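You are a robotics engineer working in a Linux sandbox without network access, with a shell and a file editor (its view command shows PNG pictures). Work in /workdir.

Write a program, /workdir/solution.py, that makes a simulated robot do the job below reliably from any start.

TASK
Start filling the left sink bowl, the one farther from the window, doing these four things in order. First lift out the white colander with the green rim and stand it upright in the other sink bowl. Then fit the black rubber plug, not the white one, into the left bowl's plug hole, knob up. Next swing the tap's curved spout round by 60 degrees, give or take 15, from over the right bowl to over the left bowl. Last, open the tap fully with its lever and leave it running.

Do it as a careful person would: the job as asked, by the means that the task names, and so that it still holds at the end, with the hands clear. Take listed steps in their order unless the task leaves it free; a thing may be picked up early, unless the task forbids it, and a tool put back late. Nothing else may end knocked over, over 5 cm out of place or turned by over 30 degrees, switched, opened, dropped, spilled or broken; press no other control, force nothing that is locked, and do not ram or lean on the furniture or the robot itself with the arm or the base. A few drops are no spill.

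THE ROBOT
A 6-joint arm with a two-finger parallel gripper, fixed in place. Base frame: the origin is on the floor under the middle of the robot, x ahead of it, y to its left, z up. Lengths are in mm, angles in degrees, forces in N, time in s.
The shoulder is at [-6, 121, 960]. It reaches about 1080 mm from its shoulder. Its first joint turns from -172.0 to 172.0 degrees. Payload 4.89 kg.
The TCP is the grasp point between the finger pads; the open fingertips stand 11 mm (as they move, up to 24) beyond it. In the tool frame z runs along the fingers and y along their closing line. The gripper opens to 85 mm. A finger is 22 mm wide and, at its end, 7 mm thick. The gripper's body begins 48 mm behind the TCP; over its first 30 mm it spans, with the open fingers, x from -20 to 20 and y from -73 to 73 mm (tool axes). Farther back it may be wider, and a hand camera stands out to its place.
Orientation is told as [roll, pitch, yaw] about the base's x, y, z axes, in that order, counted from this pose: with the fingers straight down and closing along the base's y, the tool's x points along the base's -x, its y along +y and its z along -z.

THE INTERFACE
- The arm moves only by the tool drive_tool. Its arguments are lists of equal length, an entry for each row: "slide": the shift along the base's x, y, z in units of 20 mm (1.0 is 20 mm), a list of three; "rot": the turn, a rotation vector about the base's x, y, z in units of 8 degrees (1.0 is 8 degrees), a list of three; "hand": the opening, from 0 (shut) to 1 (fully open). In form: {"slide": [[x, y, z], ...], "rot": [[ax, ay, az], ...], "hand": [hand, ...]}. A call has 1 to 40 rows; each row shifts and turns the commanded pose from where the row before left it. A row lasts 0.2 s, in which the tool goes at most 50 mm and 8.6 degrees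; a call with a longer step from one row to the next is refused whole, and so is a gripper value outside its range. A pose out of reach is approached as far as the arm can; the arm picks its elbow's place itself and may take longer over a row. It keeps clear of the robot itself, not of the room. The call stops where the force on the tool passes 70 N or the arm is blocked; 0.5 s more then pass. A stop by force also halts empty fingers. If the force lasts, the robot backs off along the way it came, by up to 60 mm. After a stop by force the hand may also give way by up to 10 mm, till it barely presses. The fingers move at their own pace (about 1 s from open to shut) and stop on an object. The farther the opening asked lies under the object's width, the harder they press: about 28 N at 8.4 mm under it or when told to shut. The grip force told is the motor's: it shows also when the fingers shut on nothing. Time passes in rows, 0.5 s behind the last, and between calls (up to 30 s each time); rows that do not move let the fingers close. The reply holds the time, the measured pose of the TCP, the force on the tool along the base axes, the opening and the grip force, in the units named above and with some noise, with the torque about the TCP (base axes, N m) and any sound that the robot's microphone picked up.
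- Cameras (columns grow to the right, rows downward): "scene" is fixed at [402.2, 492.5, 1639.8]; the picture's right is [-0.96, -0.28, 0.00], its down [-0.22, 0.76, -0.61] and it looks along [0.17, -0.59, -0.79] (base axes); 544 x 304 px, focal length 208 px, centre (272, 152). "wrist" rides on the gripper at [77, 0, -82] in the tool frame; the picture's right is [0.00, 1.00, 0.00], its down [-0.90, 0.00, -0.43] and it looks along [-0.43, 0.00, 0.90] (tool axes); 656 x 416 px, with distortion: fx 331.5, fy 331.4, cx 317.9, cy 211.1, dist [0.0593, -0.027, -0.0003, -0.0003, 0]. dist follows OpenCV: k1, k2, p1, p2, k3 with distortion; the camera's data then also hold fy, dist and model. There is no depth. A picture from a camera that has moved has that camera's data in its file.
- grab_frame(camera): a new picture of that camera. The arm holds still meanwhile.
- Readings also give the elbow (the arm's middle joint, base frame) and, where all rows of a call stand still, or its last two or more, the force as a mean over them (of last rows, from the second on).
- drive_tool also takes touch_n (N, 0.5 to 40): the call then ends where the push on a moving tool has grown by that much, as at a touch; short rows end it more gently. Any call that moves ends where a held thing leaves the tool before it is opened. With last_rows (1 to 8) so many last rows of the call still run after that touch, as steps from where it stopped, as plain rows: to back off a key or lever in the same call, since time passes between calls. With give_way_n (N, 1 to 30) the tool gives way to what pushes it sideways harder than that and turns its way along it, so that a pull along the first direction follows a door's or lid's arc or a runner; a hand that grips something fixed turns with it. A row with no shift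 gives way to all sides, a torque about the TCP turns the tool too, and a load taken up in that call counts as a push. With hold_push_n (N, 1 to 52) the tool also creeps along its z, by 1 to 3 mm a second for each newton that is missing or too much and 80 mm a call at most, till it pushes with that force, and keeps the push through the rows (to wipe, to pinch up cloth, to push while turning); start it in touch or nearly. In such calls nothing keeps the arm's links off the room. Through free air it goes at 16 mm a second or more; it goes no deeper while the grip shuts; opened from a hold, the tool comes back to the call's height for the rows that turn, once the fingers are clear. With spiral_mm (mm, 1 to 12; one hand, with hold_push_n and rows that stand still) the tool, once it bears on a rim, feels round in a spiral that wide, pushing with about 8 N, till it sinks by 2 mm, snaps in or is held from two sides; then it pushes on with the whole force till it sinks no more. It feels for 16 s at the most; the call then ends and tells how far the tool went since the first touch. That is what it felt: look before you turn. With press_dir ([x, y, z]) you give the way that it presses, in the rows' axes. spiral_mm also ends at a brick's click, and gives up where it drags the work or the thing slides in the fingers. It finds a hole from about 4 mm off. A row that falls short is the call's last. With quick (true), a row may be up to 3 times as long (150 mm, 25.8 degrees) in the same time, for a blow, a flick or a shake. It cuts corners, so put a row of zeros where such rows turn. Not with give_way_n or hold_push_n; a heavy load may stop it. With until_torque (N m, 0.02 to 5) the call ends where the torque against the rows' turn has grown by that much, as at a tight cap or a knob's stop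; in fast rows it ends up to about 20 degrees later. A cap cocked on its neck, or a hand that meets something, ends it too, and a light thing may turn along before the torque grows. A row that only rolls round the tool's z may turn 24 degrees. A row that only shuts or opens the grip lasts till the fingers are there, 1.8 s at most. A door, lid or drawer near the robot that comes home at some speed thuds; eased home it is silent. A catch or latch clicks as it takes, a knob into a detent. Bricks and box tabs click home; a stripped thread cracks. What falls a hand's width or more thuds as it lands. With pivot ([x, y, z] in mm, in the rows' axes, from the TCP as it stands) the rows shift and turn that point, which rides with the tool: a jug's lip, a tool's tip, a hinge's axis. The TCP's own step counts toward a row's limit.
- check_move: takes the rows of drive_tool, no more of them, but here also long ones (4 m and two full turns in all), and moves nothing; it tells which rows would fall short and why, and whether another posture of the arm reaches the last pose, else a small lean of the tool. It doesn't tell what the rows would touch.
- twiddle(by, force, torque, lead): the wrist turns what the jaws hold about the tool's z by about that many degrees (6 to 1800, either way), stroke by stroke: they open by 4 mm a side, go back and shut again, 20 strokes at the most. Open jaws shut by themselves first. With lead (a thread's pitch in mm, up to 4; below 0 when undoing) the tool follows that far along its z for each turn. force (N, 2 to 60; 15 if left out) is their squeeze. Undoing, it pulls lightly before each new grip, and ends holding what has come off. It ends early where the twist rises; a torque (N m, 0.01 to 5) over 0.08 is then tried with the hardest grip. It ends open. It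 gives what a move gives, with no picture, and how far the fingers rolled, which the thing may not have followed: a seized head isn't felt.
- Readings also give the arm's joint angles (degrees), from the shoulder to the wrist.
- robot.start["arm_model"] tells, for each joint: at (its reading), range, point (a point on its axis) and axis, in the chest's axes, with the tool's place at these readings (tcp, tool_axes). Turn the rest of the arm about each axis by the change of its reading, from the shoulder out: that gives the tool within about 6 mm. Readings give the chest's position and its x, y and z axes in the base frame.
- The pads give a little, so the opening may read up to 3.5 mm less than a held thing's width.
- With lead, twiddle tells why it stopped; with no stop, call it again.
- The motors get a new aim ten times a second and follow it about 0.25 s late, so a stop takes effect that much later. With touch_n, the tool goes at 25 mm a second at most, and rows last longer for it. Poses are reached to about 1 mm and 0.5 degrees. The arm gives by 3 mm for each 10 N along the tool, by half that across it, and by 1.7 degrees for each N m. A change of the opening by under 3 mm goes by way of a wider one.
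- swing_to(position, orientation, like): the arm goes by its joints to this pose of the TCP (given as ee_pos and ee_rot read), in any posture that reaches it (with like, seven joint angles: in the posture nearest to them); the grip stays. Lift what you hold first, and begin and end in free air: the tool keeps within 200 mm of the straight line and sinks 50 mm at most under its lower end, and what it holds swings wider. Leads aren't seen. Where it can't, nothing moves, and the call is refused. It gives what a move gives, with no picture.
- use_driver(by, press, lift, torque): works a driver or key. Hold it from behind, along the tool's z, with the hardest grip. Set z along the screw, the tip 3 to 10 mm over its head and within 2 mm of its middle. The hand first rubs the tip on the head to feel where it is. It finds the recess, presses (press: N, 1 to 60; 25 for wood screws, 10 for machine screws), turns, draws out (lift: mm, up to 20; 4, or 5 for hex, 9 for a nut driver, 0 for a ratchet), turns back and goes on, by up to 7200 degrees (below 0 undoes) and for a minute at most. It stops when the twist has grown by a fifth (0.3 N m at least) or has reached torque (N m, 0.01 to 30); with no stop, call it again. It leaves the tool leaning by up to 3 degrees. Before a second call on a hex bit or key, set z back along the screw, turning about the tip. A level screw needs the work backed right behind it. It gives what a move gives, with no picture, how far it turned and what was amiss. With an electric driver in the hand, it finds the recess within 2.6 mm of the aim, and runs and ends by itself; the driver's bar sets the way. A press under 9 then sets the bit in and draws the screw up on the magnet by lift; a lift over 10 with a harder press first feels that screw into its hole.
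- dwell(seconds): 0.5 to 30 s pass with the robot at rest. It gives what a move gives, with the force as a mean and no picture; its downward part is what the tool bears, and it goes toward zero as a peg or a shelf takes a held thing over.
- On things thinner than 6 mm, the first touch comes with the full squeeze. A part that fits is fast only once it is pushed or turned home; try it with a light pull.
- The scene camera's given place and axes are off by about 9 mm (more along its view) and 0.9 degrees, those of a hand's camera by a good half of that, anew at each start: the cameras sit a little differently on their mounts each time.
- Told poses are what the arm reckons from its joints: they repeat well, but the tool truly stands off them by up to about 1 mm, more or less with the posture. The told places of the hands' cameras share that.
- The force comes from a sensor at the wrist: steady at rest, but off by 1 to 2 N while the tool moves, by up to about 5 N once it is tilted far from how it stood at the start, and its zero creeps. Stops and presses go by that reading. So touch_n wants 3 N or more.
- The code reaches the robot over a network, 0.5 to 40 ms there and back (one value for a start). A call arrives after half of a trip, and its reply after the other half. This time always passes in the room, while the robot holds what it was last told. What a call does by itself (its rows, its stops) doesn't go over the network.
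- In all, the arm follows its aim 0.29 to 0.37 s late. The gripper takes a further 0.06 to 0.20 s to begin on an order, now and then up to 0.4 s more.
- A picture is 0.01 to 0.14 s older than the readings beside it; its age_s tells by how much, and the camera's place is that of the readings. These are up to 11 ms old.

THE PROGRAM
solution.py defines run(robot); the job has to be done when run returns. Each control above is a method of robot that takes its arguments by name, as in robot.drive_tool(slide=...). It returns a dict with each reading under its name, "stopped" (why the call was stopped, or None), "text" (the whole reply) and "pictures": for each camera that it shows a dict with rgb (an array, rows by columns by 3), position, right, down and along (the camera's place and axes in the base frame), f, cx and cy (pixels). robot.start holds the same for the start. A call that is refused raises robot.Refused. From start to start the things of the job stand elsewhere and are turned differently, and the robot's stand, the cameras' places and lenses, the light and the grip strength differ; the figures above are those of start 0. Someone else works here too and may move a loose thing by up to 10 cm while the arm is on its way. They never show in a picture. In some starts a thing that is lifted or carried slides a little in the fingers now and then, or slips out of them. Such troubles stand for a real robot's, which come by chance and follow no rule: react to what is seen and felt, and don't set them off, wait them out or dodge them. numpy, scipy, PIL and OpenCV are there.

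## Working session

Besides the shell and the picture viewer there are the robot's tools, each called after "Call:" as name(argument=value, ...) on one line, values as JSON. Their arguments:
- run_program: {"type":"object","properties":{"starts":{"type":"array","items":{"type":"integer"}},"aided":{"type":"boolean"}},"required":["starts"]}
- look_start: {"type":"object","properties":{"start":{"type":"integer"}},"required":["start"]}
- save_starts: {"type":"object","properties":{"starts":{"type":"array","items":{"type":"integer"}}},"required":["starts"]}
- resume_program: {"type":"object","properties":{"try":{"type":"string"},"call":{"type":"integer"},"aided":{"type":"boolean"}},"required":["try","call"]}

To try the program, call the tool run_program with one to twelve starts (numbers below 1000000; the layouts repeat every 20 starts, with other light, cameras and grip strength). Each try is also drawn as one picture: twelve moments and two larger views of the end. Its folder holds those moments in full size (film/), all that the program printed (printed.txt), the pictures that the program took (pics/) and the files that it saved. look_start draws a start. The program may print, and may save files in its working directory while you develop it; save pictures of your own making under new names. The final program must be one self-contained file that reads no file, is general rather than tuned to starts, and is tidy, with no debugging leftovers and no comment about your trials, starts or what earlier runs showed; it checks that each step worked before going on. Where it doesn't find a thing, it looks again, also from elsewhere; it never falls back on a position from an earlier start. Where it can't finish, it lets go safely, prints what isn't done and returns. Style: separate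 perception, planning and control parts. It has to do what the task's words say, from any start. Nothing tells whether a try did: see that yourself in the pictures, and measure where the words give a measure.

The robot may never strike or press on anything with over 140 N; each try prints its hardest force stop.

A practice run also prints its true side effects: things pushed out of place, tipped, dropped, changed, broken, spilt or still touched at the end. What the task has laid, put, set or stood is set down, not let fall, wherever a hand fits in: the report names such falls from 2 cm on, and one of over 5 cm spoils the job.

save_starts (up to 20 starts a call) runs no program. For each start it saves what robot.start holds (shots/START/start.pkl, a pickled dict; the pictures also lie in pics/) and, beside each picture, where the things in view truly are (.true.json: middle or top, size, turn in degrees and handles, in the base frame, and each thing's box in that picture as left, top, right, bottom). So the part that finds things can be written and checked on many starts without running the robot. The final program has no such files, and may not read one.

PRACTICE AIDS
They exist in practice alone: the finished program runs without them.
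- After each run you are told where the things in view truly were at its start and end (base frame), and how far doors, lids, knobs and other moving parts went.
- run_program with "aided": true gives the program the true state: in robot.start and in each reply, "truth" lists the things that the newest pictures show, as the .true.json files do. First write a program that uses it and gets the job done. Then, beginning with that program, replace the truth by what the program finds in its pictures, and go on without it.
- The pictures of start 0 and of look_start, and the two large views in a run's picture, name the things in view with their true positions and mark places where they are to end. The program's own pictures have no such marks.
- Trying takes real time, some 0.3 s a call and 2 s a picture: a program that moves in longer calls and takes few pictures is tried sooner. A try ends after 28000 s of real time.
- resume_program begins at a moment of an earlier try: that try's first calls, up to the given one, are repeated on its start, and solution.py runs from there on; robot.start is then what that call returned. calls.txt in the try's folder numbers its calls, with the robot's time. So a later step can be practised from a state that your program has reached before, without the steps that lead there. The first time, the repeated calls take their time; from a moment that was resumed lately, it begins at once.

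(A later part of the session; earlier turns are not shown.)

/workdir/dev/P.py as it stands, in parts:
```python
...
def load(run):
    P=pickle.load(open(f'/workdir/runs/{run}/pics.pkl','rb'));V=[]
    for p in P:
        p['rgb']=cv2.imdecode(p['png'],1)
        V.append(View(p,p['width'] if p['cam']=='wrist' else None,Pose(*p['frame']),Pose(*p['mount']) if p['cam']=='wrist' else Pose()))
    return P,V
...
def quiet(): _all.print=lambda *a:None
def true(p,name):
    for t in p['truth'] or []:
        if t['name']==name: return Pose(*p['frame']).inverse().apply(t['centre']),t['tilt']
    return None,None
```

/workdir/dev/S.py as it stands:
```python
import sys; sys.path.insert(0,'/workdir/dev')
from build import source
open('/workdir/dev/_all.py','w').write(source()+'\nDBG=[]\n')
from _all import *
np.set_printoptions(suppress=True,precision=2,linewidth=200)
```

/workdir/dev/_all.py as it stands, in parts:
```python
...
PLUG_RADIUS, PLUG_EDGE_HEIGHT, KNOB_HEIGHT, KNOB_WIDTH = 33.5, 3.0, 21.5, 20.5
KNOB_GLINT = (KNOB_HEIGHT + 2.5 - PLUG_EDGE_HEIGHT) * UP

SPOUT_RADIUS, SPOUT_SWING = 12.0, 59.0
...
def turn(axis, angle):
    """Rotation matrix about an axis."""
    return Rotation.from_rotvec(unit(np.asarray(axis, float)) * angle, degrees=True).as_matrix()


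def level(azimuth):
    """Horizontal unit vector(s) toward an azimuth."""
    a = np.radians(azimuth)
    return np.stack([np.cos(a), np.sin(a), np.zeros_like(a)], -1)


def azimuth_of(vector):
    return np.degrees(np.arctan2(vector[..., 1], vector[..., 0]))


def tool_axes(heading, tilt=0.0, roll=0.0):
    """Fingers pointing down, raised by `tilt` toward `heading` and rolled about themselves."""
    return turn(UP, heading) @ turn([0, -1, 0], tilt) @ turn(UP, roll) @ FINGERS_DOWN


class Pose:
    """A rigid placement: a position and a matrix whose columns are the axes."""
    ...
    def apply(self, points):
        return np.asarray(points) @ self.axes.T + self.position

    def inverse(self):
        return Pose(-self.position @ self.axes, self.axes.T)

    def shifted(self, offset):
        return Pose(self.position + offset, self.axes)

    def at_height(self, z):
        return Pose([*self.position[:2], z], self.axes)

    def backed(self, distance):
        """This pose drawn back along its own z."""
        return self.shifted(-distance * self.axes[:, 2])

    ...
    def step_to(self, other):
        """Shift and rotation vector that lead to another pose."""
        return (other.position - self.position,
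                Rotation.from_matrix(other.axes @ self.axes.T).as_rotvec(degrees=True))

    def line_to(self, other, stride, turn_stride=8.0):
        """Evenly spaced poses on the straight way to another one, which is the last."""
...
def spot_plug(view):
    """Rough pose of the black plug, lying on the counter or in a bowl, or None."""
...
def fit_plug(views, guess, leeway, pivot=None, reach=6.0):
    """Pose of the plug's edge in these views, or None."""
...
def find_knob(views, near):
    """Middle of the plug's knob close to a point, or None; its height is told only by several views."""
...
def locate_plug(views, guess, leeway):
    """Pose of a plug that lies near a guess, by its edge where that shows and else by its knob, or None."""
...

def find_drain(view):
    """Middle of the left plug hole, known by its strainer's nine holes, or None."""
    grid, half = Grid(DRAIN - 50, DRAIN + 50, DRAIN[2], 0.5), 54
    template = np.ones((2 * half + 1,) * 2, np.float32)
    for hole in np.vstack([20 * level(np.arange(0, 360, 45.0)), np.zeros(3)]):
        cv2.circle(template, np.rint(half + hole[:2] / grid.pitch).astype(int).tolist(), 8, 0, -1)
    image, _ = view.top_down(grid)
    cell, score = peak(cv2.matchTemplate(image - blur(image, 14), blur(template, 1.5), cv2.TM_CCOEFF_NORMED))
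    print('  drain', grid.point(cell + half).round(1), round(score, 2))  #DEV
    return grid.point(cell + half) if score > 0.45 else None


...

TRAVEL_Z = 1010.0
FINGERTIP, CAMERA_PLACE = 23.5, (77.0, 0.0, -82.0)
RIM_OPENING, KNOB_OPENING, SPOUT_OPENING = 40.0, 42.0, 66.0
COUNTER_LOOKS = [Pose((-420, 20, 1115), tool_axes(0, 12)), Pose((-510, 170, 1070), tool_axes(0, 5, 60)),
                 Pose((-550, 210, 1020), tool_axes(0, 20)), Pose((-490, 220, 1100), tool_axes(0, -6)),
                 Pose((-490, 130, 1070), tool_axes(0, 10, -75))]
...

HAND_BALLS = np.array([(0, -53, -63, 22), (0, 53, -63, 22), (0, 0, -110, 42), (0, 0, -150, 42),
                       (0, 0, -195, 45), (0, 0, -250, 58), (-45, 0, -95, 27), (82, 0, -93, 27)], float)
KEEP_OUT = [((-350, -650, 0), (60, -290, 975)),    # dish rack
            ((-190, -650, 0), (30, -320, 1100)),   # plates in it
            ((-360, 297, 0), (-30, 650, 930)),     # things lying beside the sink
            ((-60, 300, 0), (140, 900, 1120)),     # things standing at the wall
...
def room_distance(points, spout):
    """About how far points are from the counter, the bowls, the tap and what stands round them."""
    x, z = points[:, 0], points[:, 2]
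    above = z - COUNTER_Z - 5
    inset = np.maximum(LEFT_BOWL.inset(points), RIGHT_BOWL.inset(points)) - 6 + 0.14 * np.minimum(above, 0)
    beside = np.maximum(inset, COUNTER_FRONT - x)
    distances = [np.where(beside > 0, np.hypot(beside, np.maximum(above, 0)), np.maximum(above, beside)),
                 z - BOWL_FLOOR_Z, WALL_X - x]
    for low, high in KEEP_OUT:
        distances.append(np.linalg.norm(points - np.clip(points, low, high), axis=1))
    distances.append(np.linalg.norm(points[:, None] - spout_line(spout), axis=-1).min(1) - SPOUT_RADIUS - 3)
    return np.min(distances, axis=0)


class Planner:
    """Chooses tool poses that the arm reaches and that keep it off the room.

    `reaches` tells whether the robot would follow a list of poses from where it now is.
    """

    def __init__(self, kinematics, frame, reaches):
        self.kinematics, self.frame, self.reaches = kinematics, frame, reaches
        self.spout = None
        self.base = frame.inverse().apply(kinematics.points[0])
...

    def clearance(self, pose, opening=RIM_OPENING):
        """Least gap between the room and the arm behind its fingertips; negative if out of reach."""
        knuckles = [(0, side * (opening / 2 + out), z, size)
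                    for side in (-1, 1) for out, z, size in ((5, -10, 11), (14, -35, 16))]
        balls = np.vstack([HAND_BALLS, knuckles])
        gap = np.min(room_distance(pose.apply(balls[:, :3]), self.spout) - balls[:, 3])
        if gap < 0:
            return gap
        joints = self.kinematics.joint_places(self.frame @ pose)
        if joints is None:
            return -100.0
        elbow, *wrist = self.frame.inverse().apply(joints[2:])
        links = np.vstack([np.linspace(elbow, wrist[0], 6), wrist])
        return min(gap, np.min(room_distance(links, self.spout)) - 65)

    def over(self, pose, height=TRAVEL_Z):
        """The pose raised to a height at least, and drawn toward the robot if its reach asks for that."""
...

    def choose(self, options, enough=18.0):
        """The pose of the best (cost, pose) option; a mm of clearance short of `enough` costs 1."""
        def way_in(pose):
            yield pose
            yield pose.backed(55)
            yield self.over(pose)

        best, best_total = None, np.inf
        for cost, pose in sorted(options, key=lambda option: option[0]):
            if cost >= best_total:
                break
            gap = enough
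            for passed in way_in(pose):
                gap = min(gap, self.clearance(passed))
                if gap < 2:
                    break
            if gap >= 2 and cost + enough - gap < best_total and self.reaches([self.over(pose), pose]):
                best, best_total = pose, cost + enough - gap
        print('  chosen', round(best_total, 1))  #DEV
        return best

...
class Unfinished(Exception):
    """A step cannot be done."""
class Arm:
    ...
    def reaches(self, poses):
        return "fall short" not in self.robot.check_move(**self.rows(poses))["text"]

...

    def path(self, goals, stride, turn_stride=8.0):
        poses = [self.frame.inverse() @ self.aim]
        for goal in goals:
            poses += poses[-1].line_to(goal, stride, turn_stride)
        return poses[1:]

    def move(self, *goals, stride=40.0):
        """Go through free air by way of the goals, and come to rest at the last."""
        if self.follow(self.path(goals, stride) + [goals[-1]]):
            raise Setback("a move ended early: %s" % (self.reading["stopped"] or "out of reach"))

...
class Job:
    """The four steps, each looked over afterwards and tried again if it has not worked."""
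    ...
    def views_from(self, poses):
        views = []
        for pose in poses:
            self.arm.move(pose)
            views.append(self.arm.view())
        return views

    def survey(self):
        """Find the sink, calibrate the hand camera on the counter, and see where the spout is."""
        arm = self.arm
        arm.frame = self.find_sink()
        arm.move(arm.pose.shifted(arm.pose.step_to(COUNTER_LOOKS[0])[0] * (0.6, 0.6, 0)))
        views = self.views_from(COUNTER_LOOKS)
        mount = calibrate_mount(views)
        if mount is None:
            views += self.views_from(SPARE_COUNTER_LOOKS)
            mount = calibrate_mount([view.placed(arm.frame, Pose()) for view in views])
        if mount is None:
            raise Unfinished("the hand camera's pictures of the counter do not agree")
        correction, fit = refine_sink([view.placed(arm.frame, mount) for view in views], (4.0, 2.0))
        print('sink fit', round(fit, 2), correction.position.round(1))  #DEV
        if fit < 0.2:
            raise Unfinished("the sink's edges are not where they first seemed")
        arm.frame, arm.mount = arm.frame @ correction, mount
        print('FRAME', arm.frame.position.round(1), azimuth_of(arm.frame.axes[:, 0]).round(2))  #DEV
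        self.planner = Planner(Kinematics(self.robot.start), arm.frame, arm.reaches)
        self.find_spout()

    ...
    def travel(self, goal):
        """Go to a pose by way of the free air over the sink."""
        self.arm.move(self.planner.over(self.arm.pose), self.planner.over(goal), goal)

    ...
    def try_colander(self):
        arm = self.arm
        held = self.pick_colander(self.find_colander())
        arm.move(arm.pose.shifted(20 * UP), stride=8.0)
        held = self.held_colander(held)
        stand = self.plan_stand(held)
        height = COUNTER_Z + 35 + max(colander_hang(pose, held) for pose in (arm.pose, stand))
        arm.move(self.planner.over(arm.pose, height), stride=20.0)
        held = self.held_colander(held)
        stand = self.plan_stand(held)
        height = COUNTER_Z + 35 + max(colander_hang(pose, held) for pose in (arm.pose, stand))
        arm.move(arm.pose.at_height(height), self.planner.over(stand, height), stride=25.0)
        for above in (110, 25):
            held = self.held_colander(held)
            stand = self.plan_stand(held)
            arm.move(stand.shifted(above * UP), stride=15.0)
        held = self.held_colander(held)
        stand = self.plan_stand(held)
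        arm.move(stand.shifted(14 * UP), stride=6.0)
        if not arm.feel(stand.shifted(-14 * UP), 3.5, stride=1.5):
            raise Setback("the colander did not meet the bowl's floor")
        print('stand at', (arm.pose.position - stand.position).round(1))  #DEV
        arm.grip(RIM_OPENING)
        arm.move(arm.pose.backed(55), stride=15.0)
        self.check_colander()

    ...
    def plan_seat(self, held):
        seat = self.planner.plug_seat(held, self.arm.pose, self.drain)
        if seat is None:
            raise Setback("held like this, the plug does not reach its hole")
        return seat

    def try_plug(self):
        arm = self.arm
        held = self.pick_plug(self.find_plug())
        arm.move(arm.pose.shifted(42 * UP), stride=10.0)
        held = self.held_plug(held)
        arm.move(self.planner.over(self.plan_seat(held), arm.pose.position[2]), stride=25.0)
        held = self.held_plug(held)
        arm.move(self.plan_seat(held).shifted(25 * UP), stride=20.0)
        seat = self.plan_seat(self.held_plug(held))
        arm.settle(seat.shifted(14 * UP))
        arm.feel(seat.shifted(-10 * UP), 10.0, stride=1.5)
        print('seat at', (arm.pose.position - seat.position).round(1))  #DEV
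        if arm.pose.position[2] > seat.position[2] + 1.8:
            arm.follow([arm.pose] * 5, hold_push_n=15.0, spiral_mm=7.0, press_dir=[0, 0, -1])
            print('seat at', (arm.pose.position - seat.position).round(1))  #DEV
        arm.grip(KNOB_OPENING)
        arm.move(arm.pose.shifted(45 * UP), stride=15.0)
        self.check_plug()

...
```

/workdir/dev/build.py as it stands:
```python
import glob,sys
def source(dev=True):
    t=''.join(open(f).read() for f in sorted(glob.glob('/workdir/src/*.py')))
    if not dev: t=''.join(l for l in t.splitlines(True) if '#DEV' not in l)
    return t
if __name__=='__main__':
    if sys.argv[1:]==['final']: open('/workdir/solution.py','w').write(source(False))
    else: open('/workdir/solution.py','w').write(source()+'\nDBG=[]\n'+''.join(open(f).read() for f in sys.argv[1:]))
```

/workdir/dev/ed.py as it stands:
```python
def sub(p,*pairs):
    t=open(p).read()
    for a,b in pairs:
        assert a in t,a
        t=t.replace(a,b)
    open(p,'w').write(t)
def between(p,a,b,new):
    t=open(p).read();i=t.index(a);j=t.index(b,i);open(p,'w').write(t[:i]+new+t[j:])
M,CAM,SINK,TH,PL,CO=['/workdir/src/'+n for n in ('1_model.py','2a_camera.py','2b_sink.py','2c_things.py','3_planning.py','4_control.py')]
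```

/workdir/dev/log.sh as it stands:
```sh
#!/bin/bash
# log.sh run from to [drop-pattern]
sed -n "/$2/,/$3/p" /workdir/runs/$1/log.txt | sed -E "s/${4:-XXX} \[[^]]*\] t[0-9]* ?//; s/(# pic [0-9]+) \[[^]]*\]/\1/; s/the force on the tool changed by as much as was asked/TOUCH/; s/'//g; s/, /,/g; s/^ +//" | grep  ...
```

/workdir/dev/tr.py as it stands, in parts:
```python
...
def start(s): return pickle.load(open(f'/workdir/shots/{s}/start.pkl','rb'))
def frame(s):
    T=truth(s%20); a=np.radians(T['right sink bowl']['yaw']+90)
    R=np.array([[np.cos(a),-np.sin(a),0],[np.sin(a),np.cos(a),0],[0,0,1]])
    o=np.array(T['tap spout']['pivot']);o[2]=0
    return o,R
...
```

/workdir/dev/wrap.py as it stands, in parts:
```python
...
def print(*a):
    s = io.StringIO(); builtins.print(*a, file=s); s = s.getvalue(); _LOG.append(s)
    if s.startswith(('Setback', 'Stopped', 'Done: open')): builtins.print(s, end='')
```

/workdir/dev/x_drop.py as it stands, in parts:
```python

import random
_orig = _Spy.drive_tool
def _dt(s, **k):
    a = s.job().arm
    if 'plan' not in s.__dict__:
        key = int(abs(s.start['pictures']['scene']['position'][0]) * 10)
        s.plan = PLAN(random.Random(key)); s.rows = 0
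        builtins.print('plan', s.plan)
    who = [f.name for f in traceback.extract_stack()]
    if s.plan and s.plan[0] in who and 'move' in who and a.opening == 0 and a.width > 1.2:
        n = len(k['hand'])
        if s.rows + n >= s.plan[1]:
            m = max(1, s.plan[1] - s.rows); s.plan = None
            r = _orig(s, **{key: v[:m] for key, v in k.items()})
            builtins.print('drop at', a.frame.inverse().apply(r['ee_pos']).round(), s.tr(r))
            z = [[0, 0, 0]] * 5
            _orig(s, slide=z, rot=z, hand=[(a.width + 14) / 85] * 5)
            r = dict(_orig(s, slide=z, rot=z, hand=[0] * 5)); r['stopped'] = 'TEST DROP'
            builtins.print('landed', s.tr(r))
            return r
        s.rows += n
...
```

Call:
run_program(starts=[218], aided=true)

```text
start 218: the program ran to its end; ended at 6 s after 29 calls; force stops 0; side effects: none; picture: runs/020_start218/film.png
truly, at the start (base frame, mm): colander middle [350.0, -724.0, 797.0], turned 180.0 degrees; right sink bowl top [54.0, -737.0, 755.0], turned 180.0 degrees; sink plug middle [331.0, -382.0, 913.0], turned -121.0 degrees; left plug hole top [363.0, -767.0, 749.0], turned 180.0 degrees; tap spout middle [158.0, -859.0, 1091.0], turned to 62.0 degrees (shut 0.0, open 62.0); tap lever middle [184.0, -898.0, 994.0], turned to -0.0 degrees (shut 0.0, open 28.0); sink plug middle [-36.0, -410.0, 913.0], turned 180.0 degrees; white plate middle [-138.0, -838.0, 999.0], turned -173.0 degrees
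truly, at the end (base frame, mm): colander middle [350.0, -724.0, 797.0], turned 180.0 degrees; right sink bowl top [54.0, -737.0, 755.0], turned 180.0 degrees; sink plug middle [331.0, -382.0, 913.0], turned -121.0 degrees; left plug hole top [363.0, -767.0, 749.0], turned 180.0 degrees; tap spout middle [158.0, -859.0, 1091.0], turned to 62.0 degrees (shut 0.0, open 62.0); tap lever middle [184.0, -898.0, 994.0], turned to -0.0 degrees (shut 0.0, open 28.0); sink plug middle [-36.0, -410.0, 913.0], turned 180.0 degrees
truly, parts that move: tap spout turns from 0 (shut) to 62 (open) degrees: 62 at the start, 62 to 62 on the way, 62 at the end; tap lever turns from 0 (shut) to 28 (open) degrees: -0 at the start, -0 to -0 on the way, -0 at the end
[-34.4, -559.4, 1301.7] [-113.2, 13.3, 0.0, 51.0, 64.4, 90.0, -113.2] [28.1, -93.0, 1374.3] [ 391.4 -501.  1480.6]
[[60.0, -0.0, 960.0], [187.0, -54.0, 960.0], [28.0, -93.0, 1374.0], [-112.0, -417.0, 1544.0], [5.0, -467.0, 1544.0], [-35.0, -559.0, 1444.0]]
5 +00:OK -00:OK 0+0:OK 0-0:OK 00+:OK 00-:OK 0+-:OK -+0:OK -0-:OK
30 +00:26.0 -00:20.0 0+0:4.0 0-0:22.0 00+:21.0 00-:OK 0+-:OK -+0:32.0 -0-:OK
100 +00:96.0 -00:89.0 0+0:74.0 0-0:93.0 00+:91.0 00-:OK 0+-:OK -+0:131.0 -0-:66.0
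every row is in reach
t: 5.5
ee_pos: [221.1, -507.6, 1214.9]
ee_rot: [-0.1, -11.9, -89.5]
contact_force: [0.1, 0.1, -0.3]
ft_torque: [-0.03, 0.02, 0.01]
grip_width: 85.1
finger_force: 0.0
joint angles: [-86.7, -2.8, 0.0, 86.0, 95.0, 90.7, 2.8]
elbow: [66.0, 20.9, 1384.2]
chest position: [-0.2, -0.0, 960.0]
chest axes: [[1.0, 0.0001, 0.0], [-0.0001, 1.0, 0.0], [0.0, 0.0, 1.0]]
```

```bash
cd /workdir; grep -l -i "left the\|leaves\|left the tool" runs/*/log.txt runs/*/printed.txt | head; for f in $(grep -l -i "left the" runs/0{0,10,11,12,14,15}*/log.txt runs/00*/printed.txt 2>/dev/null); do echo $f; grep -i -B5 -A2 "left the" $f | head -12 | cut -c1-330; done; python3 - <<'EOF'
import sys
sys.path.insert(0,'dev')
from P import *
P_,V=load('017_start0');seen={}
for p in P_:
    for t in p['truth']:
        if 'centre' in t: seen[(t['name'],tuple(np.round(t['centre'],-1)))]=(Pose(*p['frame']).inverse().apply(t['centre']).round(),{k:v for k,v in t.items() if k not in('name','centre','box')})
for k,v in seen.items():
    if 'glove' in k[0] or 'rack' in k[0]: print(k[0],v)
EOF
```

```text
runs/009_start8/log.txt
runs/009_start8/printed.txt
runs/009_start8/log.txt
    > t38 n3  [-199.6, 128.7, 840.1] F [-0.2, -1.2, 2.0] w 5.7 el 47.3 nder [-122, 129, 798] t0 HELD[0, 66, 58] plug [-440, 390, 913] t0 
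    > t39 n4  [-199.4, 128.9, 859.6] F [-0.3, -0.6, -1.1] w 5.1 el 45.7 nder [-122, 129, 811] t2 HELD[-1, 65, 64] plug [-440, 390, 913] t0 
    # pic 10 ['try_colander', 'held_colander'] nder [-122, 129, 811] t2 plug [-440, 390, 913] t0
  rim [-124.2  128.9  852.2] 2.9 1.0
  chosen 0.6
    > t41 n10  [-199.2, 128.8, 967.2] F [-0.7, -0.6, -0.3] w 0.0 el 36.2 nder [-165, 131, 797] t0 plug [-440, 390, 913] t0 stopped in row 8: the held thing left the tool
Setback: a move ended early: stopped in row 8: the held thing left the tool; the commanded pose is now the measured one
    > t44 n10 {'touch_n': 20.0} [-210.2, 128.1, 1015.7] F [-0.7, -0.6, 0.0] w 0.0 el 33.7 nder [-165, 131, 797] t0 plug [-440, 390, 913] t0 
  chosen 3.8
runs/009_start8/printed.txt
Setback: a move ended early: stopped in row 8: the held thing left the tool; the commanded pose is now the measured one
Done: open the tap
rubber glove (array([-215.,  379.,  924.]), {'corners': [[880.0, 628.0, 931.0], [876.0, 644.0, 931.0], [576.0, 593.0, 915.0], [589.0, 504.0, 907.0]], 'top_z': 962.0})
rubber glove (array([-199.,  455.,  914.]), {'corners': [[880.0, 657.0, 907.0], [885.0, 719.0, 950.0], [595.0, 675.0, 901.0], [606.0, 571.0, 909.0]], 'top_z': 954.0})
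dish rack (array([-146., -448.,  936.]), {'size': [304.0, 394.0, 74.0], 'yaw': -90.0, 'tilt': 0, 'foot_top_z': [898.0, 975.0]})
rack tray (array([-145., -448.,  903.]), {'size': [320.0, 410.0, 16.0], 'yaw': -90.0, 'tilt': 0, 'foot_top_z': [895.0, 911.0]})
```

```bash
cd /workdir/dev; cat > e2.py <<'EOF'
from ed import *
sub(PL,("((-360, 297, 0), (-30, 650, 930)),     # things","((-360, 297, 0), (-30, 650, 960)),     # things"),
("- SPOUT_RADIUS - 3)","- SPOUT_BERTH)"),
("TRAVEL_Z = 1010.0\n","TRAVEL_Z, SPOUT_BERTH = 1010.0, SPOUT_RADIUS + 18\n"),
('''HAND_BALLS = np.array([(0, -53, -63, 22), (0, 53, -63, 22), (0, 0, -110, 42), (0, 0, -150, 42),
                       (0, 0, -195, 45), (0, 0, -250, 58), (-45, 0, -95, 27), (82, 0, -93, 27)], float)
''','''HAND_BALLS = np.array([(0, -25, -10, 11), (0, 25, -10, 11), (0, -34, -35, 16), (0, 34, -35, 16),
                       (0, -53, -63, 22), (0, 53, -63, 22), (0, 0, -110, 42), (0, 0, -150, 42),
                       (0, 0, -195, 45), (0, 0, -250, 58), (-45, 0, -95, 27), (82, 0, -93, 27)], float)
'''),
('''class Planner:
''','''def first_ways(start):
    """Ways from the starting pose to the first look; the later ones duck under the camera's boom."""
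    shift = COUNTER_LOOKS[0].position - start.position
    return [[start.shifted(shift * shares), COUNTER_LOOKS[0]]
            for shares in ((0.6, 0.6, 0.2), (0.4, 0.4, 0.5), (0, 0, 0.5), (0, 0, 0.8), (1, 0, 0.6), (0, 1, 0.6))]


class Planner:
'''))
between(PL,"    def clearance(self, pose","        if gap < 0:",'''    def hand_gap(self, pose):
        """Least gap between the room and the hand behind its fingertips."""
        return np.min(room_distance(pose.apply(HAND_BALLS[:, :3]), self.spout) - HAND_BALLS[:, 3])

    def clearance(self, pose):
        """Least gap between the room and the whole arm; negative if the pose is out of reach."""
        gap = self.hand_gap(pose)
''')
between(PL,"    def choose(self, options","        best, best_total = None, np.inf",'''    def route(self, start, goal, height=TRAVEL_Z):
        """Waypoints that lead up, across as far in front of the tap as it takes, and down to the goal."""
        ends = [self.over(start, height), self.over(goal, height)]
        needed = min(35, *(self.hand_gap(end) - 2 for end in ends))
        for front in (0, -230, -270, -310, -350):
            way = [ends[0], *(end.shifted((min(0, front - end.position[0]), 0, 0)) for end in ends), ends[1]]
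            if all(self.hand_gap(pose) > needed for a, b in zip(way, way[1:]) for pose in a.line_to(b, 15.0)):
                break
        print('  route', front, round(min(self.hand_gap(pose) for a, b in zip([start] + way, way + [goal]) for pose in a.line_to(b, 15.0))))  #DEV
        return way + [goal]

    def choose(self, options, enough=18.0):
        """The pose of the best (cost, pose) option; a mm of clearance short of `enough` costs 1."""
        def way_in(pose):
            yield pose
            yield pose.backed(55)
            yield from pose.line_to(self.over(pose), 70.0)

''')
sub(CO,('''        poses = [self.frame.inverse() @ self.aim]
        for goal in goals:
            poses += poses[-1].line_to(goal, stride, turn_stride)
''','''        poses = [self.frame.inverse() @ self.aim]
        for goal in goals:
            poses += poses[-1].line_to(goal, stride)
'''),("def path(self, goals, stride, turn_stride=8.0):","def path(self, goals, stride):"),
("def move(self, *goals, stride=40.0):","def move(self, *goals, stride=28.0):"),
("        arm.move(arm.pose.shifted(arm.pose.step_to(COUNTER_LOOKS[0])[0] * (0.6, 0.6, 0)))\n",
'''        way = next(filter(arm.reaches, first_ways(arm.pose)), None)
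        if way is None:
            raise Unfinished("the arm finds no way to the sink")
        arm.move(*way)
'''),
('''        views = []
        for pose in poses:
            self.arm.move(pose)''','''        """Pictures from those of the poses that the arm reaches."""
        views = []
        for pose in filter(lambda pose: self.arm.reaches([pose]), poses):
            self.arm.move(pose)'''),
("self.arm.move(self.planner.over(self.arm.pose), self.planner.over(goal), goal)","self.arm.move(*self.planner.route(self.arm.pose, goal))"),
("arm.move(arm.pose.at_height(height), self.planner.over(stand, height), stride=25.0)","arm.move(*self.planner.route(arm.pose, stand, height)[:-1], stride=22.0)"),
("COUNTER_Z + 35 + max","COUNTER_Z + 40 + max"),
("arm.move(self.planner.over(self.plan_seat(held), arm.pose.position[2]), stride=25.0)","arm.move(*self.planner.route(arm.pose, self.plan_seat(held))[:-1], stride=22.0)"))
EOF
python3 e2.py; cd ..; cat > dev/x_plan.py <<'EOF'
def PLAN(r): return ('try_colander', r.randint(9, 38))
Job.swing_spout = Job.open_tap = Job.insert_plug = lambda s: None
EOF
python3 dev/build.py dev/wrap.py
```

```text
(no output)
```

Call:
run_program(starts=[218], aided=true)

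```text
start 218: the program ran to its end; ended at 191 s after 148 calls; force stops 0; side effects: none; picture: runs/021_start218/film.png
truly, at the start (base frame, mm): colander middle [350.0, -724.0, 797.0], turned 180.0 degrees; right sink bowl top [54.0, -737.0, 755.0], turned 180.0 degrees; sink plug middle [331.0, -382.0, 913.0], turned -121.0 degrees; left plug hole top [363.0, -767.0, 749.0], turned 180.0 degrees; tap spout middle [158.0, -859.0, 1091.0], turned to 62.0 degrees (shut 0.0, open 62.0); tap lever middle [184.0, -898.0, 994.0], turned to -0.0 degrees (shut 0.0, open 28.0); sink plug middle [-36.0, -410.0, 913.0], turned 180.0 degrees; white plate middle [-138.0, -838.0, 999.0], turned -173.0 degrees
truly, at the end (base frame, mm): colander middle [57.0, -722.0, 797.0], turned 175.0 degrees; right sink bowl top [54.0, -737.0, 755.0], turned 180.0 degrees; sink plug middle [362.0, -766.0, 762.0], turned -141.0 degrees; left plug hole top [363.0, -767.0, 749.0], turned 180.0 degrees; tap spout middle [233.0, -848.0, 1091.0], turned to 4.1 degrees (shut 0.0, open 62.0); tap lever middle [188.0, -895.0, 1000.0], turned to 28.0 degrees (shut 0.0, open 28.0); sink plug middle [-36.0, -410.0, 913.0], turned 180.0 degrees; white plate middle [-138.0, -838.0, 999.0], turned -173.0 degrees
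truly, parts that move: tap spout turns from 0 (shut) to 62 (open) degrees: 62 at the start, 4.1 to 62 on the way, 4.1 at the end; tap lever turns from 0 (shut) to 28 (open) degrees: -0 at the start, -0 to 28 on the way, 28 at the end
Setback? plug slid [-1.2 -0.5 -4.3] [ 0.8 -2.1  0. ]
Done: open the tap
```

```bash
cd /workdir; grep -h "route\|cpu" runs/021_start218/log.txt | tr '\n' ';'; python3 dev/build.py dev/wrap.py dev/x_drop.py dev/x_plan.py
```

```text
  route 0 118;  route 0 123;  route 0 25;  route 0 26;  route 0 35;  route 0 36;  route -230 53;  route 0 62;  route 0 167;  route 0 107;  route 0 107;  route 0 100;  route 0 29;  route 0 56;cpu 5;
```

```bash
cd /workdir; dev/log.sh 021_start218 "Done: stand" "Done: fit" nder | grep -E "HELD|held|seat|knob off" | cut -c1-150 | tail -16
```

```text
> t101 n3  [-541.4,121.0,936.4] F [1.0,0.2,-0.1] w 20.5 el 127.8 plug [-539,124,913] t0 HELD[0,0,24] 
> t102 n6  [-541.8,120.0,978.3] F [0.8,0.3,-0.9] w 20.5 el 124.0 plug [-539,123,956] t0 HELD[0,0,23] 
held change [0.3 0.8 0.2] [ 1.3 -1.5  0. ]
> t108 n23  [-156.6,152.4,1010.0] F [0.8,0.6,-0.5] w 20.1 el 56.2 plug [-152,153,987] t0 HELD[0,-1,23] 
> t111 n11  [-156.7,152.5,809.7] F [0.9,0.1,-0.3] w 20.1 el 69.5 plug [-153,153,782] t1 HELD[2,0,28] 
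held change [-1.2 -0.5 -4.3] [ 0.8 -2.1  0. ]
> t112 n2  [-154.1,153.6,803.7] F [0.8,0.4,-0.3] w 20.1 el 66.6 plug [-151,154,775] t2 HELD[1,0,29] 
> t114 n2  [-154.4,154.6,803.5] F [0.8,0.3,-0.5] w 20.1 el 65.9 plug [-151,155,775] t2 HELD[1,0,29] 
> t117 n16 {touch_n: 10.0} [-154.7,154.3,791.9] F [0.0,1.6,-0.4] w 20.1 el 66.5 plug [-151,154,763] t1 HELD[1,-1,29] stopped in row 13: TOUCH
seat at [-0.5 -0.6  2.2]
> t122 n5 {hold_push_n: 15.0,spiral_mm: 7.0,press_dir: [0,0,-1]} [-157.7,152.0,790.6] F [1.5,-0.5,0.8] w 20.1 el 68.8 plug [-154,153,763] t0 HELD[1,0,
seat at [-3.5 -2.9  0.9]
knob off [-0.6 -1.2 -0. ]
```

Call:
run_program(starts=[0,1,2,3,4,5], aided=true)

```text
start 0: the program ran to its end; ended at 184 s after 129 calls; force stops 0; side effects: colander tipped; colander was dropped, not set down; colander was let fall 17 cm into its place; picture: runs/022_start0/film.png
truly, at the start (base frame, mm): colander middle [724.0, 350.0, 797.0], turned -90.0 degrees; right sink bowl top [737.0, 54.0, 755.0], turned -90.0 degrees; sink plug middle [365.0, 303.0, 913.0], turned -128.0 degrees; left plug hole top [767.0, 363.0, 749.0], turned -90.0 degrees; tap spout middle [859.0, 158.0, 1091.0], turned to 62.0 degrees (shut 0.0, open 62.0); tap lever middle [898.0, 185.0, 994.0], turned to -0.0 degrees (shut 0.0, open 28.0)
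truly, at the end (base frame, mm): colander middle [678.0, 394.0, 797.0], turned -157.0 degrees; sink plug middle [365.0, 303.0, 913.0], turned -128.0 degrees; left plug hole top [767.0, 363.0, 749.0], turned -90.0 degrees; tap spout middle [859.0, 158.0, 1091.0], turned to 62.0 degrees (shut 0.0, open 62.0); tap lever middle [898.0, 185.0, 994.0], turned to -0.0 degrees (shut 0.0, open 28.0); rubber glove middle [707.0, 585.0, 924.0]; small sponge middle [1026.0, 330.0, 964.0]; mesh scourer middle [1027.0, 280.0, 964.0]; scouring pad middle [1017.0, 240.0, 995.0]; knitted scrubber middle [1027.0, 304.0, 995.0]; knitted scrubber middle [1025.0, 213.0, 964.0]; knitted scrubber middle [1018.0, 192.0, 1006.0]; plastic jug middle [980.0, 582.0, 976.0], turned -156.0 degrees
truly, parts that move: tap spout turns from 0 (shut) to 62 (open) degrees: 62 at the start, 62 to 62 on the way, 62 at the end; tap lever turns from 0 (shut) to 28 (open) degrees: -0 at the start, -0 to -0 on the way, -0 at the end
plan ('try_colander', 20)
drop at [-276.   23. 1023.] nder [-204, 44, 987] t1 HELD[-6, 64, 53] plug [-557, 96, 913] t0
landed nder [-235, 184, 797] t180 plug [-557, 96, 913] t0
Setback: a move ended early: TEST DROP
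Setback: the colander is no longer where it was
Setback: the colander is no longer where it was
Setback: the colander is no longer where it was
Setback: the colander is no longer where it was
Setback: the colander is no longer where it was
Setback: the colander is no longer where it was
Setback: a move ended early: out of reach
Stopped: a move ended early: out of reach. Not done: stand the colander in the right bowl; fit the black plug; swing the spout over the left bowl; open the tap.

start 1: the program ran to its end; ended at 97 s after 91 calls; force stops 0; side effects: none; picture: runs/022_start1/film.png
truly, at the start (base frame, mm): colander middle [264.0, 901.0, 797.0], turned -45.0 degrees; right sink bowl top [482.0, 701.0, 755.0], turned -45.0 degrees; sink plug middle [-17.0, 769.0, 913.0], turned -136.0 degrees; left plug hole top [285.0, 940.0, 749.0], turned -45.0 degrees; tap spout middle [495.0, 861.0, 1091.0], turned to 62.0 degrees (shut 0.0, open 62.0); tap lever middle [504.0, 907.0, 994.0], turned to -0.0 degrees (shut 0.0, open 28.0)
truly, at the end (base frame, mm): colander middle [473.0, 692.0, 797.0], turned 41.0 degrees; right sink bowl top [482.0, 701.0, 755.0], turned -45.0 degrees; sink plug middle [-17.0, 769.0, 913.0], turned -136.0 degrees; left plug hole top [285.0, 940.0, 749.0], turned -45.0 degrees; tap spout middle [495.0, 861.0, 1091.0], turned to 62.0 degrees (shut 0.0, open 62.0); tap lever middle [504.0, 907.0, 994.0], turned to -0.0 degrees (shut 0.0, open 28.0); white plate middle [689.0, 637.0, 999.0], turned -38.0 degrees; dish rack middle [720.0, 520.0, 936.0], turned -45.0 degrees; rack tray middle [721.0, 521.0, 903.0], turned -45.0 degrees; sink plug middle [223.0, 435.0, 913.0], turned -45.0 degrees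; knitted scrubber middle [574.0, 1018.0, 964.0]
truly, parts that move: tap spout turns from 0 (shut) to 62 (open) degrees: 62 at the start, 62 to 62 on the way, 62 at the end; tap lever turns from 0 (shut) to 28 (open) degrees: -0 at the start, -0 to -0 on the way, -0 at the end
plan ('try_colander', 22)
drop at [-272.   -4. 1026.] nder [-200, 18, 988] t2 HELD[-4, 65, 54] plug [-491, 250, 913] t0
landed nder [-231, 109, 797] t0 plug [-491, 250, 913] t0
Setback: a move ended early: TEST DROP
Done: open the tap

start 2: the program ran to its end; ended at 98 s after 86 calls; force stops 0; side effects: none; picture: runs/022_start2/film.png
truly, at the start (base frame, mm): colander middle [872.0, -166.0, 797.0], turned -37.0 degrees; right sink bowl top [630.0, -412.0, 755.0], turned -135.0 degrees; sink plug middle [593.0, 100.0, 913.0], turned -3.0 degrees; left plug hole top [869.0, -214.0, 749.0], turned -135.0 degrees; tap spout middle [790.0, -424.0, 1091.0], turned to 62.0 degrees (shut 0.0, open 62.0); tap lever middle [836.0, -433.0, 994.0], turned to -0.0 degrees (shut 0.0, open 28.0)
truly, at the end (base frame, mm): colander middle [621.0, -402.0, 797.0], turned -24.0 degrees; right sink bowl top [630.0, -412.0, 755.0], turned -135.0 degrees; sink plug middle [593.0, 100.0, 913.0], turned -3.0 degrees; left plug hole top [869.0, -214.0, 749.0], turned -135.0 degrees; tap spout middle [790.0, -424.0, 1091.0], turned to 62.0 degrees (shut 0.0, open 62.0); tap lever middle [836.0, -433.0, 994.0], turned to -0.0 degrees (shut 0.0, open 28.0); white plate middle [566.0, -619.0, 999.0], turned -128.0 degrees; sink plug middle [352.0, -228.0, 913.0], turned -135.0 degrees; dish rack middle [449.0, -650.0, 936.0], turned -135.0 degrees; rack tray middle [450.0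, -650.0, 903.0], turned -135.0 degrees; knitted scrubber middle [927.0, -513.0, 1006.0]; knitted scrubber middle [947.0, -503.0, 964.0]; scouring pad middle [959.0, -478.0, 995.0]; mesh scourer middle [995.0, -457.0, 964.0]
truly, parts that move: tap spout turns from 0 (shut) to 62 (open) degrees: 62 at the start, 62 to 62 on the way, 62 at the end; tap lever turns from 0 (shut) to 28 (open) degrees: -0 at the start, -0 to -0 on the way, -0 at the end; disinfectant pump slides from 0 (shut) to 9 (open) mm: -0 at the start, -0 to -0 on the way, -0 at the end
plan ('try_colander', 9)
drop at [-263.  168.  947.] nder [-191, 192, 912] t0 HELD[-2, 66, 52] plug [-573, 182, 913] t0
landed nder [-210, 155, 797] t0 plug [-573, 182, 913] t0
Setback: a move ended early: TEST DROP
Done: open the tap

start 3: the program ran to its end; ended at 98 s after 90 calls; force stops 0; side effects: none; picture: runs/022_start3/film.png
truly, at the start (base frame, mm): colander middle [769.0, -197.0, 797.0], turned 127.0 degrees; right sink bowl top [524.0, -447.0, 755.0], turned -135.0 degrees; sink plug middle [515.0, -20.0, 913.0], turned 94.0 degrees; left plug hole top [763.0, -250.0, 749.0], turned -135.0 degrees; tap spout middle [684.0, -459.0, 1091.0], turned to 62.0 degrees (shut 0.0, open 62.0); tap lever middle [730.0, -469.0, 994.0], turned to -0.0 degrees (shut 0.0, open 28.0); sink plug middle [264.0, -245.0, 913.0], turned -135.0 degrees; white plate middle [460.0, -654.0, 999.0], turned -128.0 degrees; white plate middle [381.0, -733.0, 999.0], turned -130.0 degrees; dish rack middle [343.0, -685.0, 936.0], turned -135.0 degrees
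truly, at the end (base frame, mm): colander middle [517.0, -438.0, 797.0], turned -88.0 degrees; right sink bowl top [524.0, -447.0, 755.0], turned -135.0 degrees; sink plug middle [515.0, -20.0, 913.0], turned 94.0 degrees; left plug hole top [763.0, -250.0, 749.0], turned -135.0 degrees; tap spout middle [684.0, -459.0, 1091.0], turned to 62.0 degrees (shut 0.0, open 62.0); tap lever middle [730.0, -469.0, 994.0], turned to -0.0 degrees (shut 0.0, open 28.0); white plate middle [460.0, -654.0, 999.0], turned -128.0 degrees; sink plug middle [264.0, -245.0, 913.0], turned -135.0 degrees; dish rack middle [343.0, -685.0, 936.0], turned -135.0 degrees; rack tray middle [344.0, -686.0, 903.0], turned -135.0 degrees; white plate middle [381.0, -733.0, 999.0], turned -130.0 degrees; drinking glass middle [485.0, -754.0, 946.0], turned -135.0 degrees; knitted scrubber middle [821.0, -549.0, 1006.0]; knitted scrubber middle [841.0, -538.0, 964.0]; scouring pad middle [853.0, -514.0, 995.0]; mesh scourer middle [889.0, -493.0, 964.0]
truly, parts that move: tap spout turns from 0 (shut) to 62 (open) degrees: 62 at the start, 62 to 62 on the way, 62 at the end; tap lever turns from 0 (shut) to 28 (open) degrees: -0 at the start, -0 to -0 on the way, -0 at the end; disinfectant pump slides from 0 (shut) to 9 (open) mm: -0 at the start, -0 to -0 on the way, -0 at the end
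plan ('try_colander', 17)
drop at [-265.  150. 1025.] nder [-193, 175, 988] t0 HELD[-1, 66, 54] plug [-494, 142, 913] t0
landed nder [-241, 157, 797] t0 plug [-494, 142, 913] t0
Setback: a move ended early: TEST DROP
Done: open the tap

start 4: the program ran to its end; ended at 102 s after 104 calls; force stops 0; side effects: none; picture: runs/022_start4/film.png
truly, at the start (base frame, mm): colander middle [806.0, -308.0, 797.0], turned 18.0 degrees; right sink bowl top [559.0, -553.0, 755.0], turned -135.0 degrees; sink plug middle [579.0, -66.0, 913.0], turned 71.0 degrees; left plug hole top [799.0, -356.0, 749.0], turned -135.0 degrees; tap spout middle [719.0, -566.0, 1091.0], turned to 62.0 degrees (shut 0.0, open 62.0); tap lever middle [765.0, -575.0, 994.0], turned to -0.0 degrees (shut 0.0, open 28.0); sink plug middle [426.0, -225.0, 913.0], turned -135.0 degrees
truly, at the end (base frame, mm): colander middle [572.0, -560.0, 797.0], turned -105.0 degrees; right sink bowl top [559.0, -553.0, 755.0], turned -135.0 degrees; sink plug middle [579.0, -66.0, 913.0], turned 71.0 degrees; left plug hole top [799.0, -356.0, 749.0], turned -135.0 degrees; tap spout middle [719.0, -566.0, 1091.0], turned to 62.0 degrees (shut 0.0, open 62.0); tap lever middle [765.0, -575.0, 994.0], turned to -0.0 degrees (shut 0.0, open 28.0); white plate middle [495.0, -760.0, 999.0], turned -128.0 degrees; dish rack middle [379.0, -791.0, 936.0], turned -135.0 degrees; rack tray middle [379.0, -792.0, 903.0], turned -135.0 degrees; knitted scrubber middle [856.0, -655.0, 1006.0]; scouring pad middle [889.0, -620.0, 995.0]; knitted scrubber middle [876.0, -645.0, 964.0]; mesh scourer middle [924.0, -599.0, 964.0]; knitted scrubber middle [942.0, -582.0, 995.0]
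truly, parts that move: tap spout turns from 0 (shut) to 62 (open) degrees: 62 at the start, 62 to 62 on the way, 62 at the end; tap lever turns from 0 (shut) to 28 (open) degrees: -0 at the start, -0 to -0 on the way, -0 at the end; disinfectant pump slides from 0 (shut) to 9 (open) mm: -0 at the start, -0 to -0 on the way, -0 at the end
plan ('try_colander', 27)
drop at [-268.  -64. 1024.] nder [-196, -43, 987] t1 HELD[-6, 65, 53] plug [-514, 207, 913] t0
landed nder [-161, -112, 797] t0 plug [-514, 207, 913] t0
Setback: a move ended early: TEST DROP
Done: open the tap

start 5: the program ran to its end; ended at 96 s after 95 calls; force stops 0; side effects: none; picture: runs/022_start5/film.png
truly, at the start (base frame, mm): colander middle [781.0, 486.0, 797.0], turned -59.0 degrees; right sink bowl top [787.0, 154.0, 755.0], turned -90.0 degrees; sink plug middle [458.0, 575.0, 913.0], turned -158.0 degrees; left plug hole top [817.0, 463.0, 749.0], turned -90.0 degrees; tap spout middle [909.0, 258.0, 1091.0], turned to 62.0 degrees (shut 0.0, open 62.0); tap lever middle [948.0, 285.0, 994.0], turned to -0.0 degrees (shut 0.0, open 28.0); sink plug middle [460.0, 227.0, 913.0], turned -90.0 degrees
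truly, at the end (base frame, mm): colander middle [777.0, 157.0, 797.0], turned -27.0 degrees; right sink bowl top [787.0, 154.0, 755.0], turned -90.0 degrees; sink plug middle [458.0, 575.0, 913.0], turned -158.0 degrees; left plug hole top [817.0, 463.0, 749.0], turned -90.0 degrees; tap spout middle [909.0, 258.0, 1091.0], turned to 62.0 degrees (shut 0.0, open 62.0); tap lever middle [948.0, 285.0, 994.0], turned to -0.0 degrees (shut 0.0, open 28.0); white plate middle [888.0, -38.0, 999.0], turned -83.0 degrees; sink plug middle [460.0, 227.0, 913.0], turned -90.0 degrees; dish rack middle [827.0, -142.0, 936.0], turned -90.0 degrees; rack tray middle [828.0, -142.0, 903.0], turned -90.0 degrees; white plate middle [888.0, -150.0, 999.0], turned -85.0 degrees; white plate middle [887.0, -206.0, 999.0], turned -86.0 degrees; knitted scrubber middle [1068.0, 292.0, 1006.0]; knitted scrubber middle [1075.0, 313.0, 964.0]; scouring pad middle [1067.0, 340.0, 995.0]; mesh scourer middle [1077.0, 380.0, 964.0]
truly, parts that move: tap spout turns from 0 (shut) to 62 (open) degrees: 62 at the start, 62 to 62 on the way, 62 at the end; tap lever turns from 0 (shut) to 28 (open) degrees: -0 at the start, -0 to -0 on the way, -0 at the end
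plan ('try_colander', 17)
drop at [-266.  146. 1020.] nder [-191, 165, 983] t1 HELD[5, 66, 54] plug [-512, 270, 913] t0
landed nder [-254, 194, 797] t0 plug [-512, 270, 913] t0
Setback: a move ended early: TEST DROP
Done: open the tap
```

```bash
cd /workdir/dev; cat > e3.py <<'EOF'
from ed import *
sub(M,("KNOB_GLINT = ","OVERTURNED_TILT = 41.0\nKNOB_GLINT = "),
('''def tool_axes(heading''','''def wrapped(angle):
    return (angle + 180) % 360 - 180


def tool_axes(heading'''))
sub(TH,('''def find_drain(view):''','''def overturned_plug(views, rough):
    """Pose of the plug's underside if it lies on its knob and edge near a rough pose, else None."""
    rise = PLUG_RADIUS * np.sin(np.radians(OVERTURNED_TILT))
    sight = views[0].pose.position - rough.position
    for way in np.arange(0, 360, 45.0):
        guess = Pose(rough.position + sight * rise / sight[2], turn(level(way), OVERTURNED_TILT))
        disc = fit_plug(views, guess, (10, 10, 10, 20, 20, 1), reach=10.0)
        if disc is not None:
            leaning = abs(disc.tilt - OVERTURNED_TILT) < 25
            return disc if leaning and find_knob(views, disc.apply(KNOB_GLINT)) is None else None
    return None


def find_drain(view):'''))
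EOF
python3 e3.py; cat > t9.py <<'EOF'
from P import *
import time,sys
P,V=load(sys.argv[1])
ids=[i for i,p in enumerate(P) if 'plug_near' in p['by']]
quiet()
for i in ids:
    if i+1 in ids and abs(P[i]['tool'][0][2]-P[i+1]['tool'][0][2])<5:
        v=V[i:i+2]; r=spot_plug(v[0]); t=time.time()
        if r is None: print(i,'no spot'); continue
        d=overturned_plug(v,r); u=locate_plug(v,r,(10,10,6,4,4,1))
        print(i,true(P[i],'sink plug'),'over',d and (d.position.round(1),round(d.tilt),round(azimuth_of(d.axes[:,2]))),'up',u and (u.position.round(),round(u.tilt)),round(time.time()-t,1))
EOF
python3 t9.py 017_start0
```

```text
20 (array([-557.25,   97.19,  913.  ]), 0) over None up (array([-556.,   97.,  905.]), 1) 0.2
29 (array([-266.22,  115.78,  772.  ]), 139) over (array([-267.8,  121.9,  781.8]), 38, 107) up None 0.5
33 (array([-266.22,  115.78,  772.  ]), 139) over (array([-267.8,  121.9,  782.1]), 38, 107) up None 0.5
40 (array([-266.22,  115.78,  772.  ]), 139) over (array([-267.7,  121.8,  781.7]), 38, 108) up (array([-268.,  122.,  781.]), 38) 0.6
45 (array([-266.22,  115.78,  772.  ]), 139) over (array([-267.2,  121.5,  767.5]), 39, -89) up (array([-268.,  122.,  781.]), 37) 0.4
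50 (array([-266.22,  115.78,  772.  ]), 139) over (array([-267.9,  122. ,  781.5]), 38, 107) up (array([-268.,  122.,  781.]), 38) 0.5
55 (array([-266.22,  115.78,  772.  ]), 139) over (array([-267.6,  122.1,  781.8]), 38, 107) up None 0.6
60 (array([-266.22,  115.78,  772.  ]), 139) over (array([-267.8,  122. ,  781.9]), 38, 107) up None 0.6
64 (array([-266.22,  115.78,  772.  ]), 139) over (array([-267.8,  122. ,  781.9]), 38, 107) up None 0.6
71 (array([-266.22,  115.78,  772.  ]), 139) over (array([-267.9,  122. ,  782.1]), 38, 107) up None 0.6
75 (array([-266.22,  115.78,  772.  ]), 139) over (array([-267.9,  121.8,  781.9]), 38, 107) up None 0.6
```

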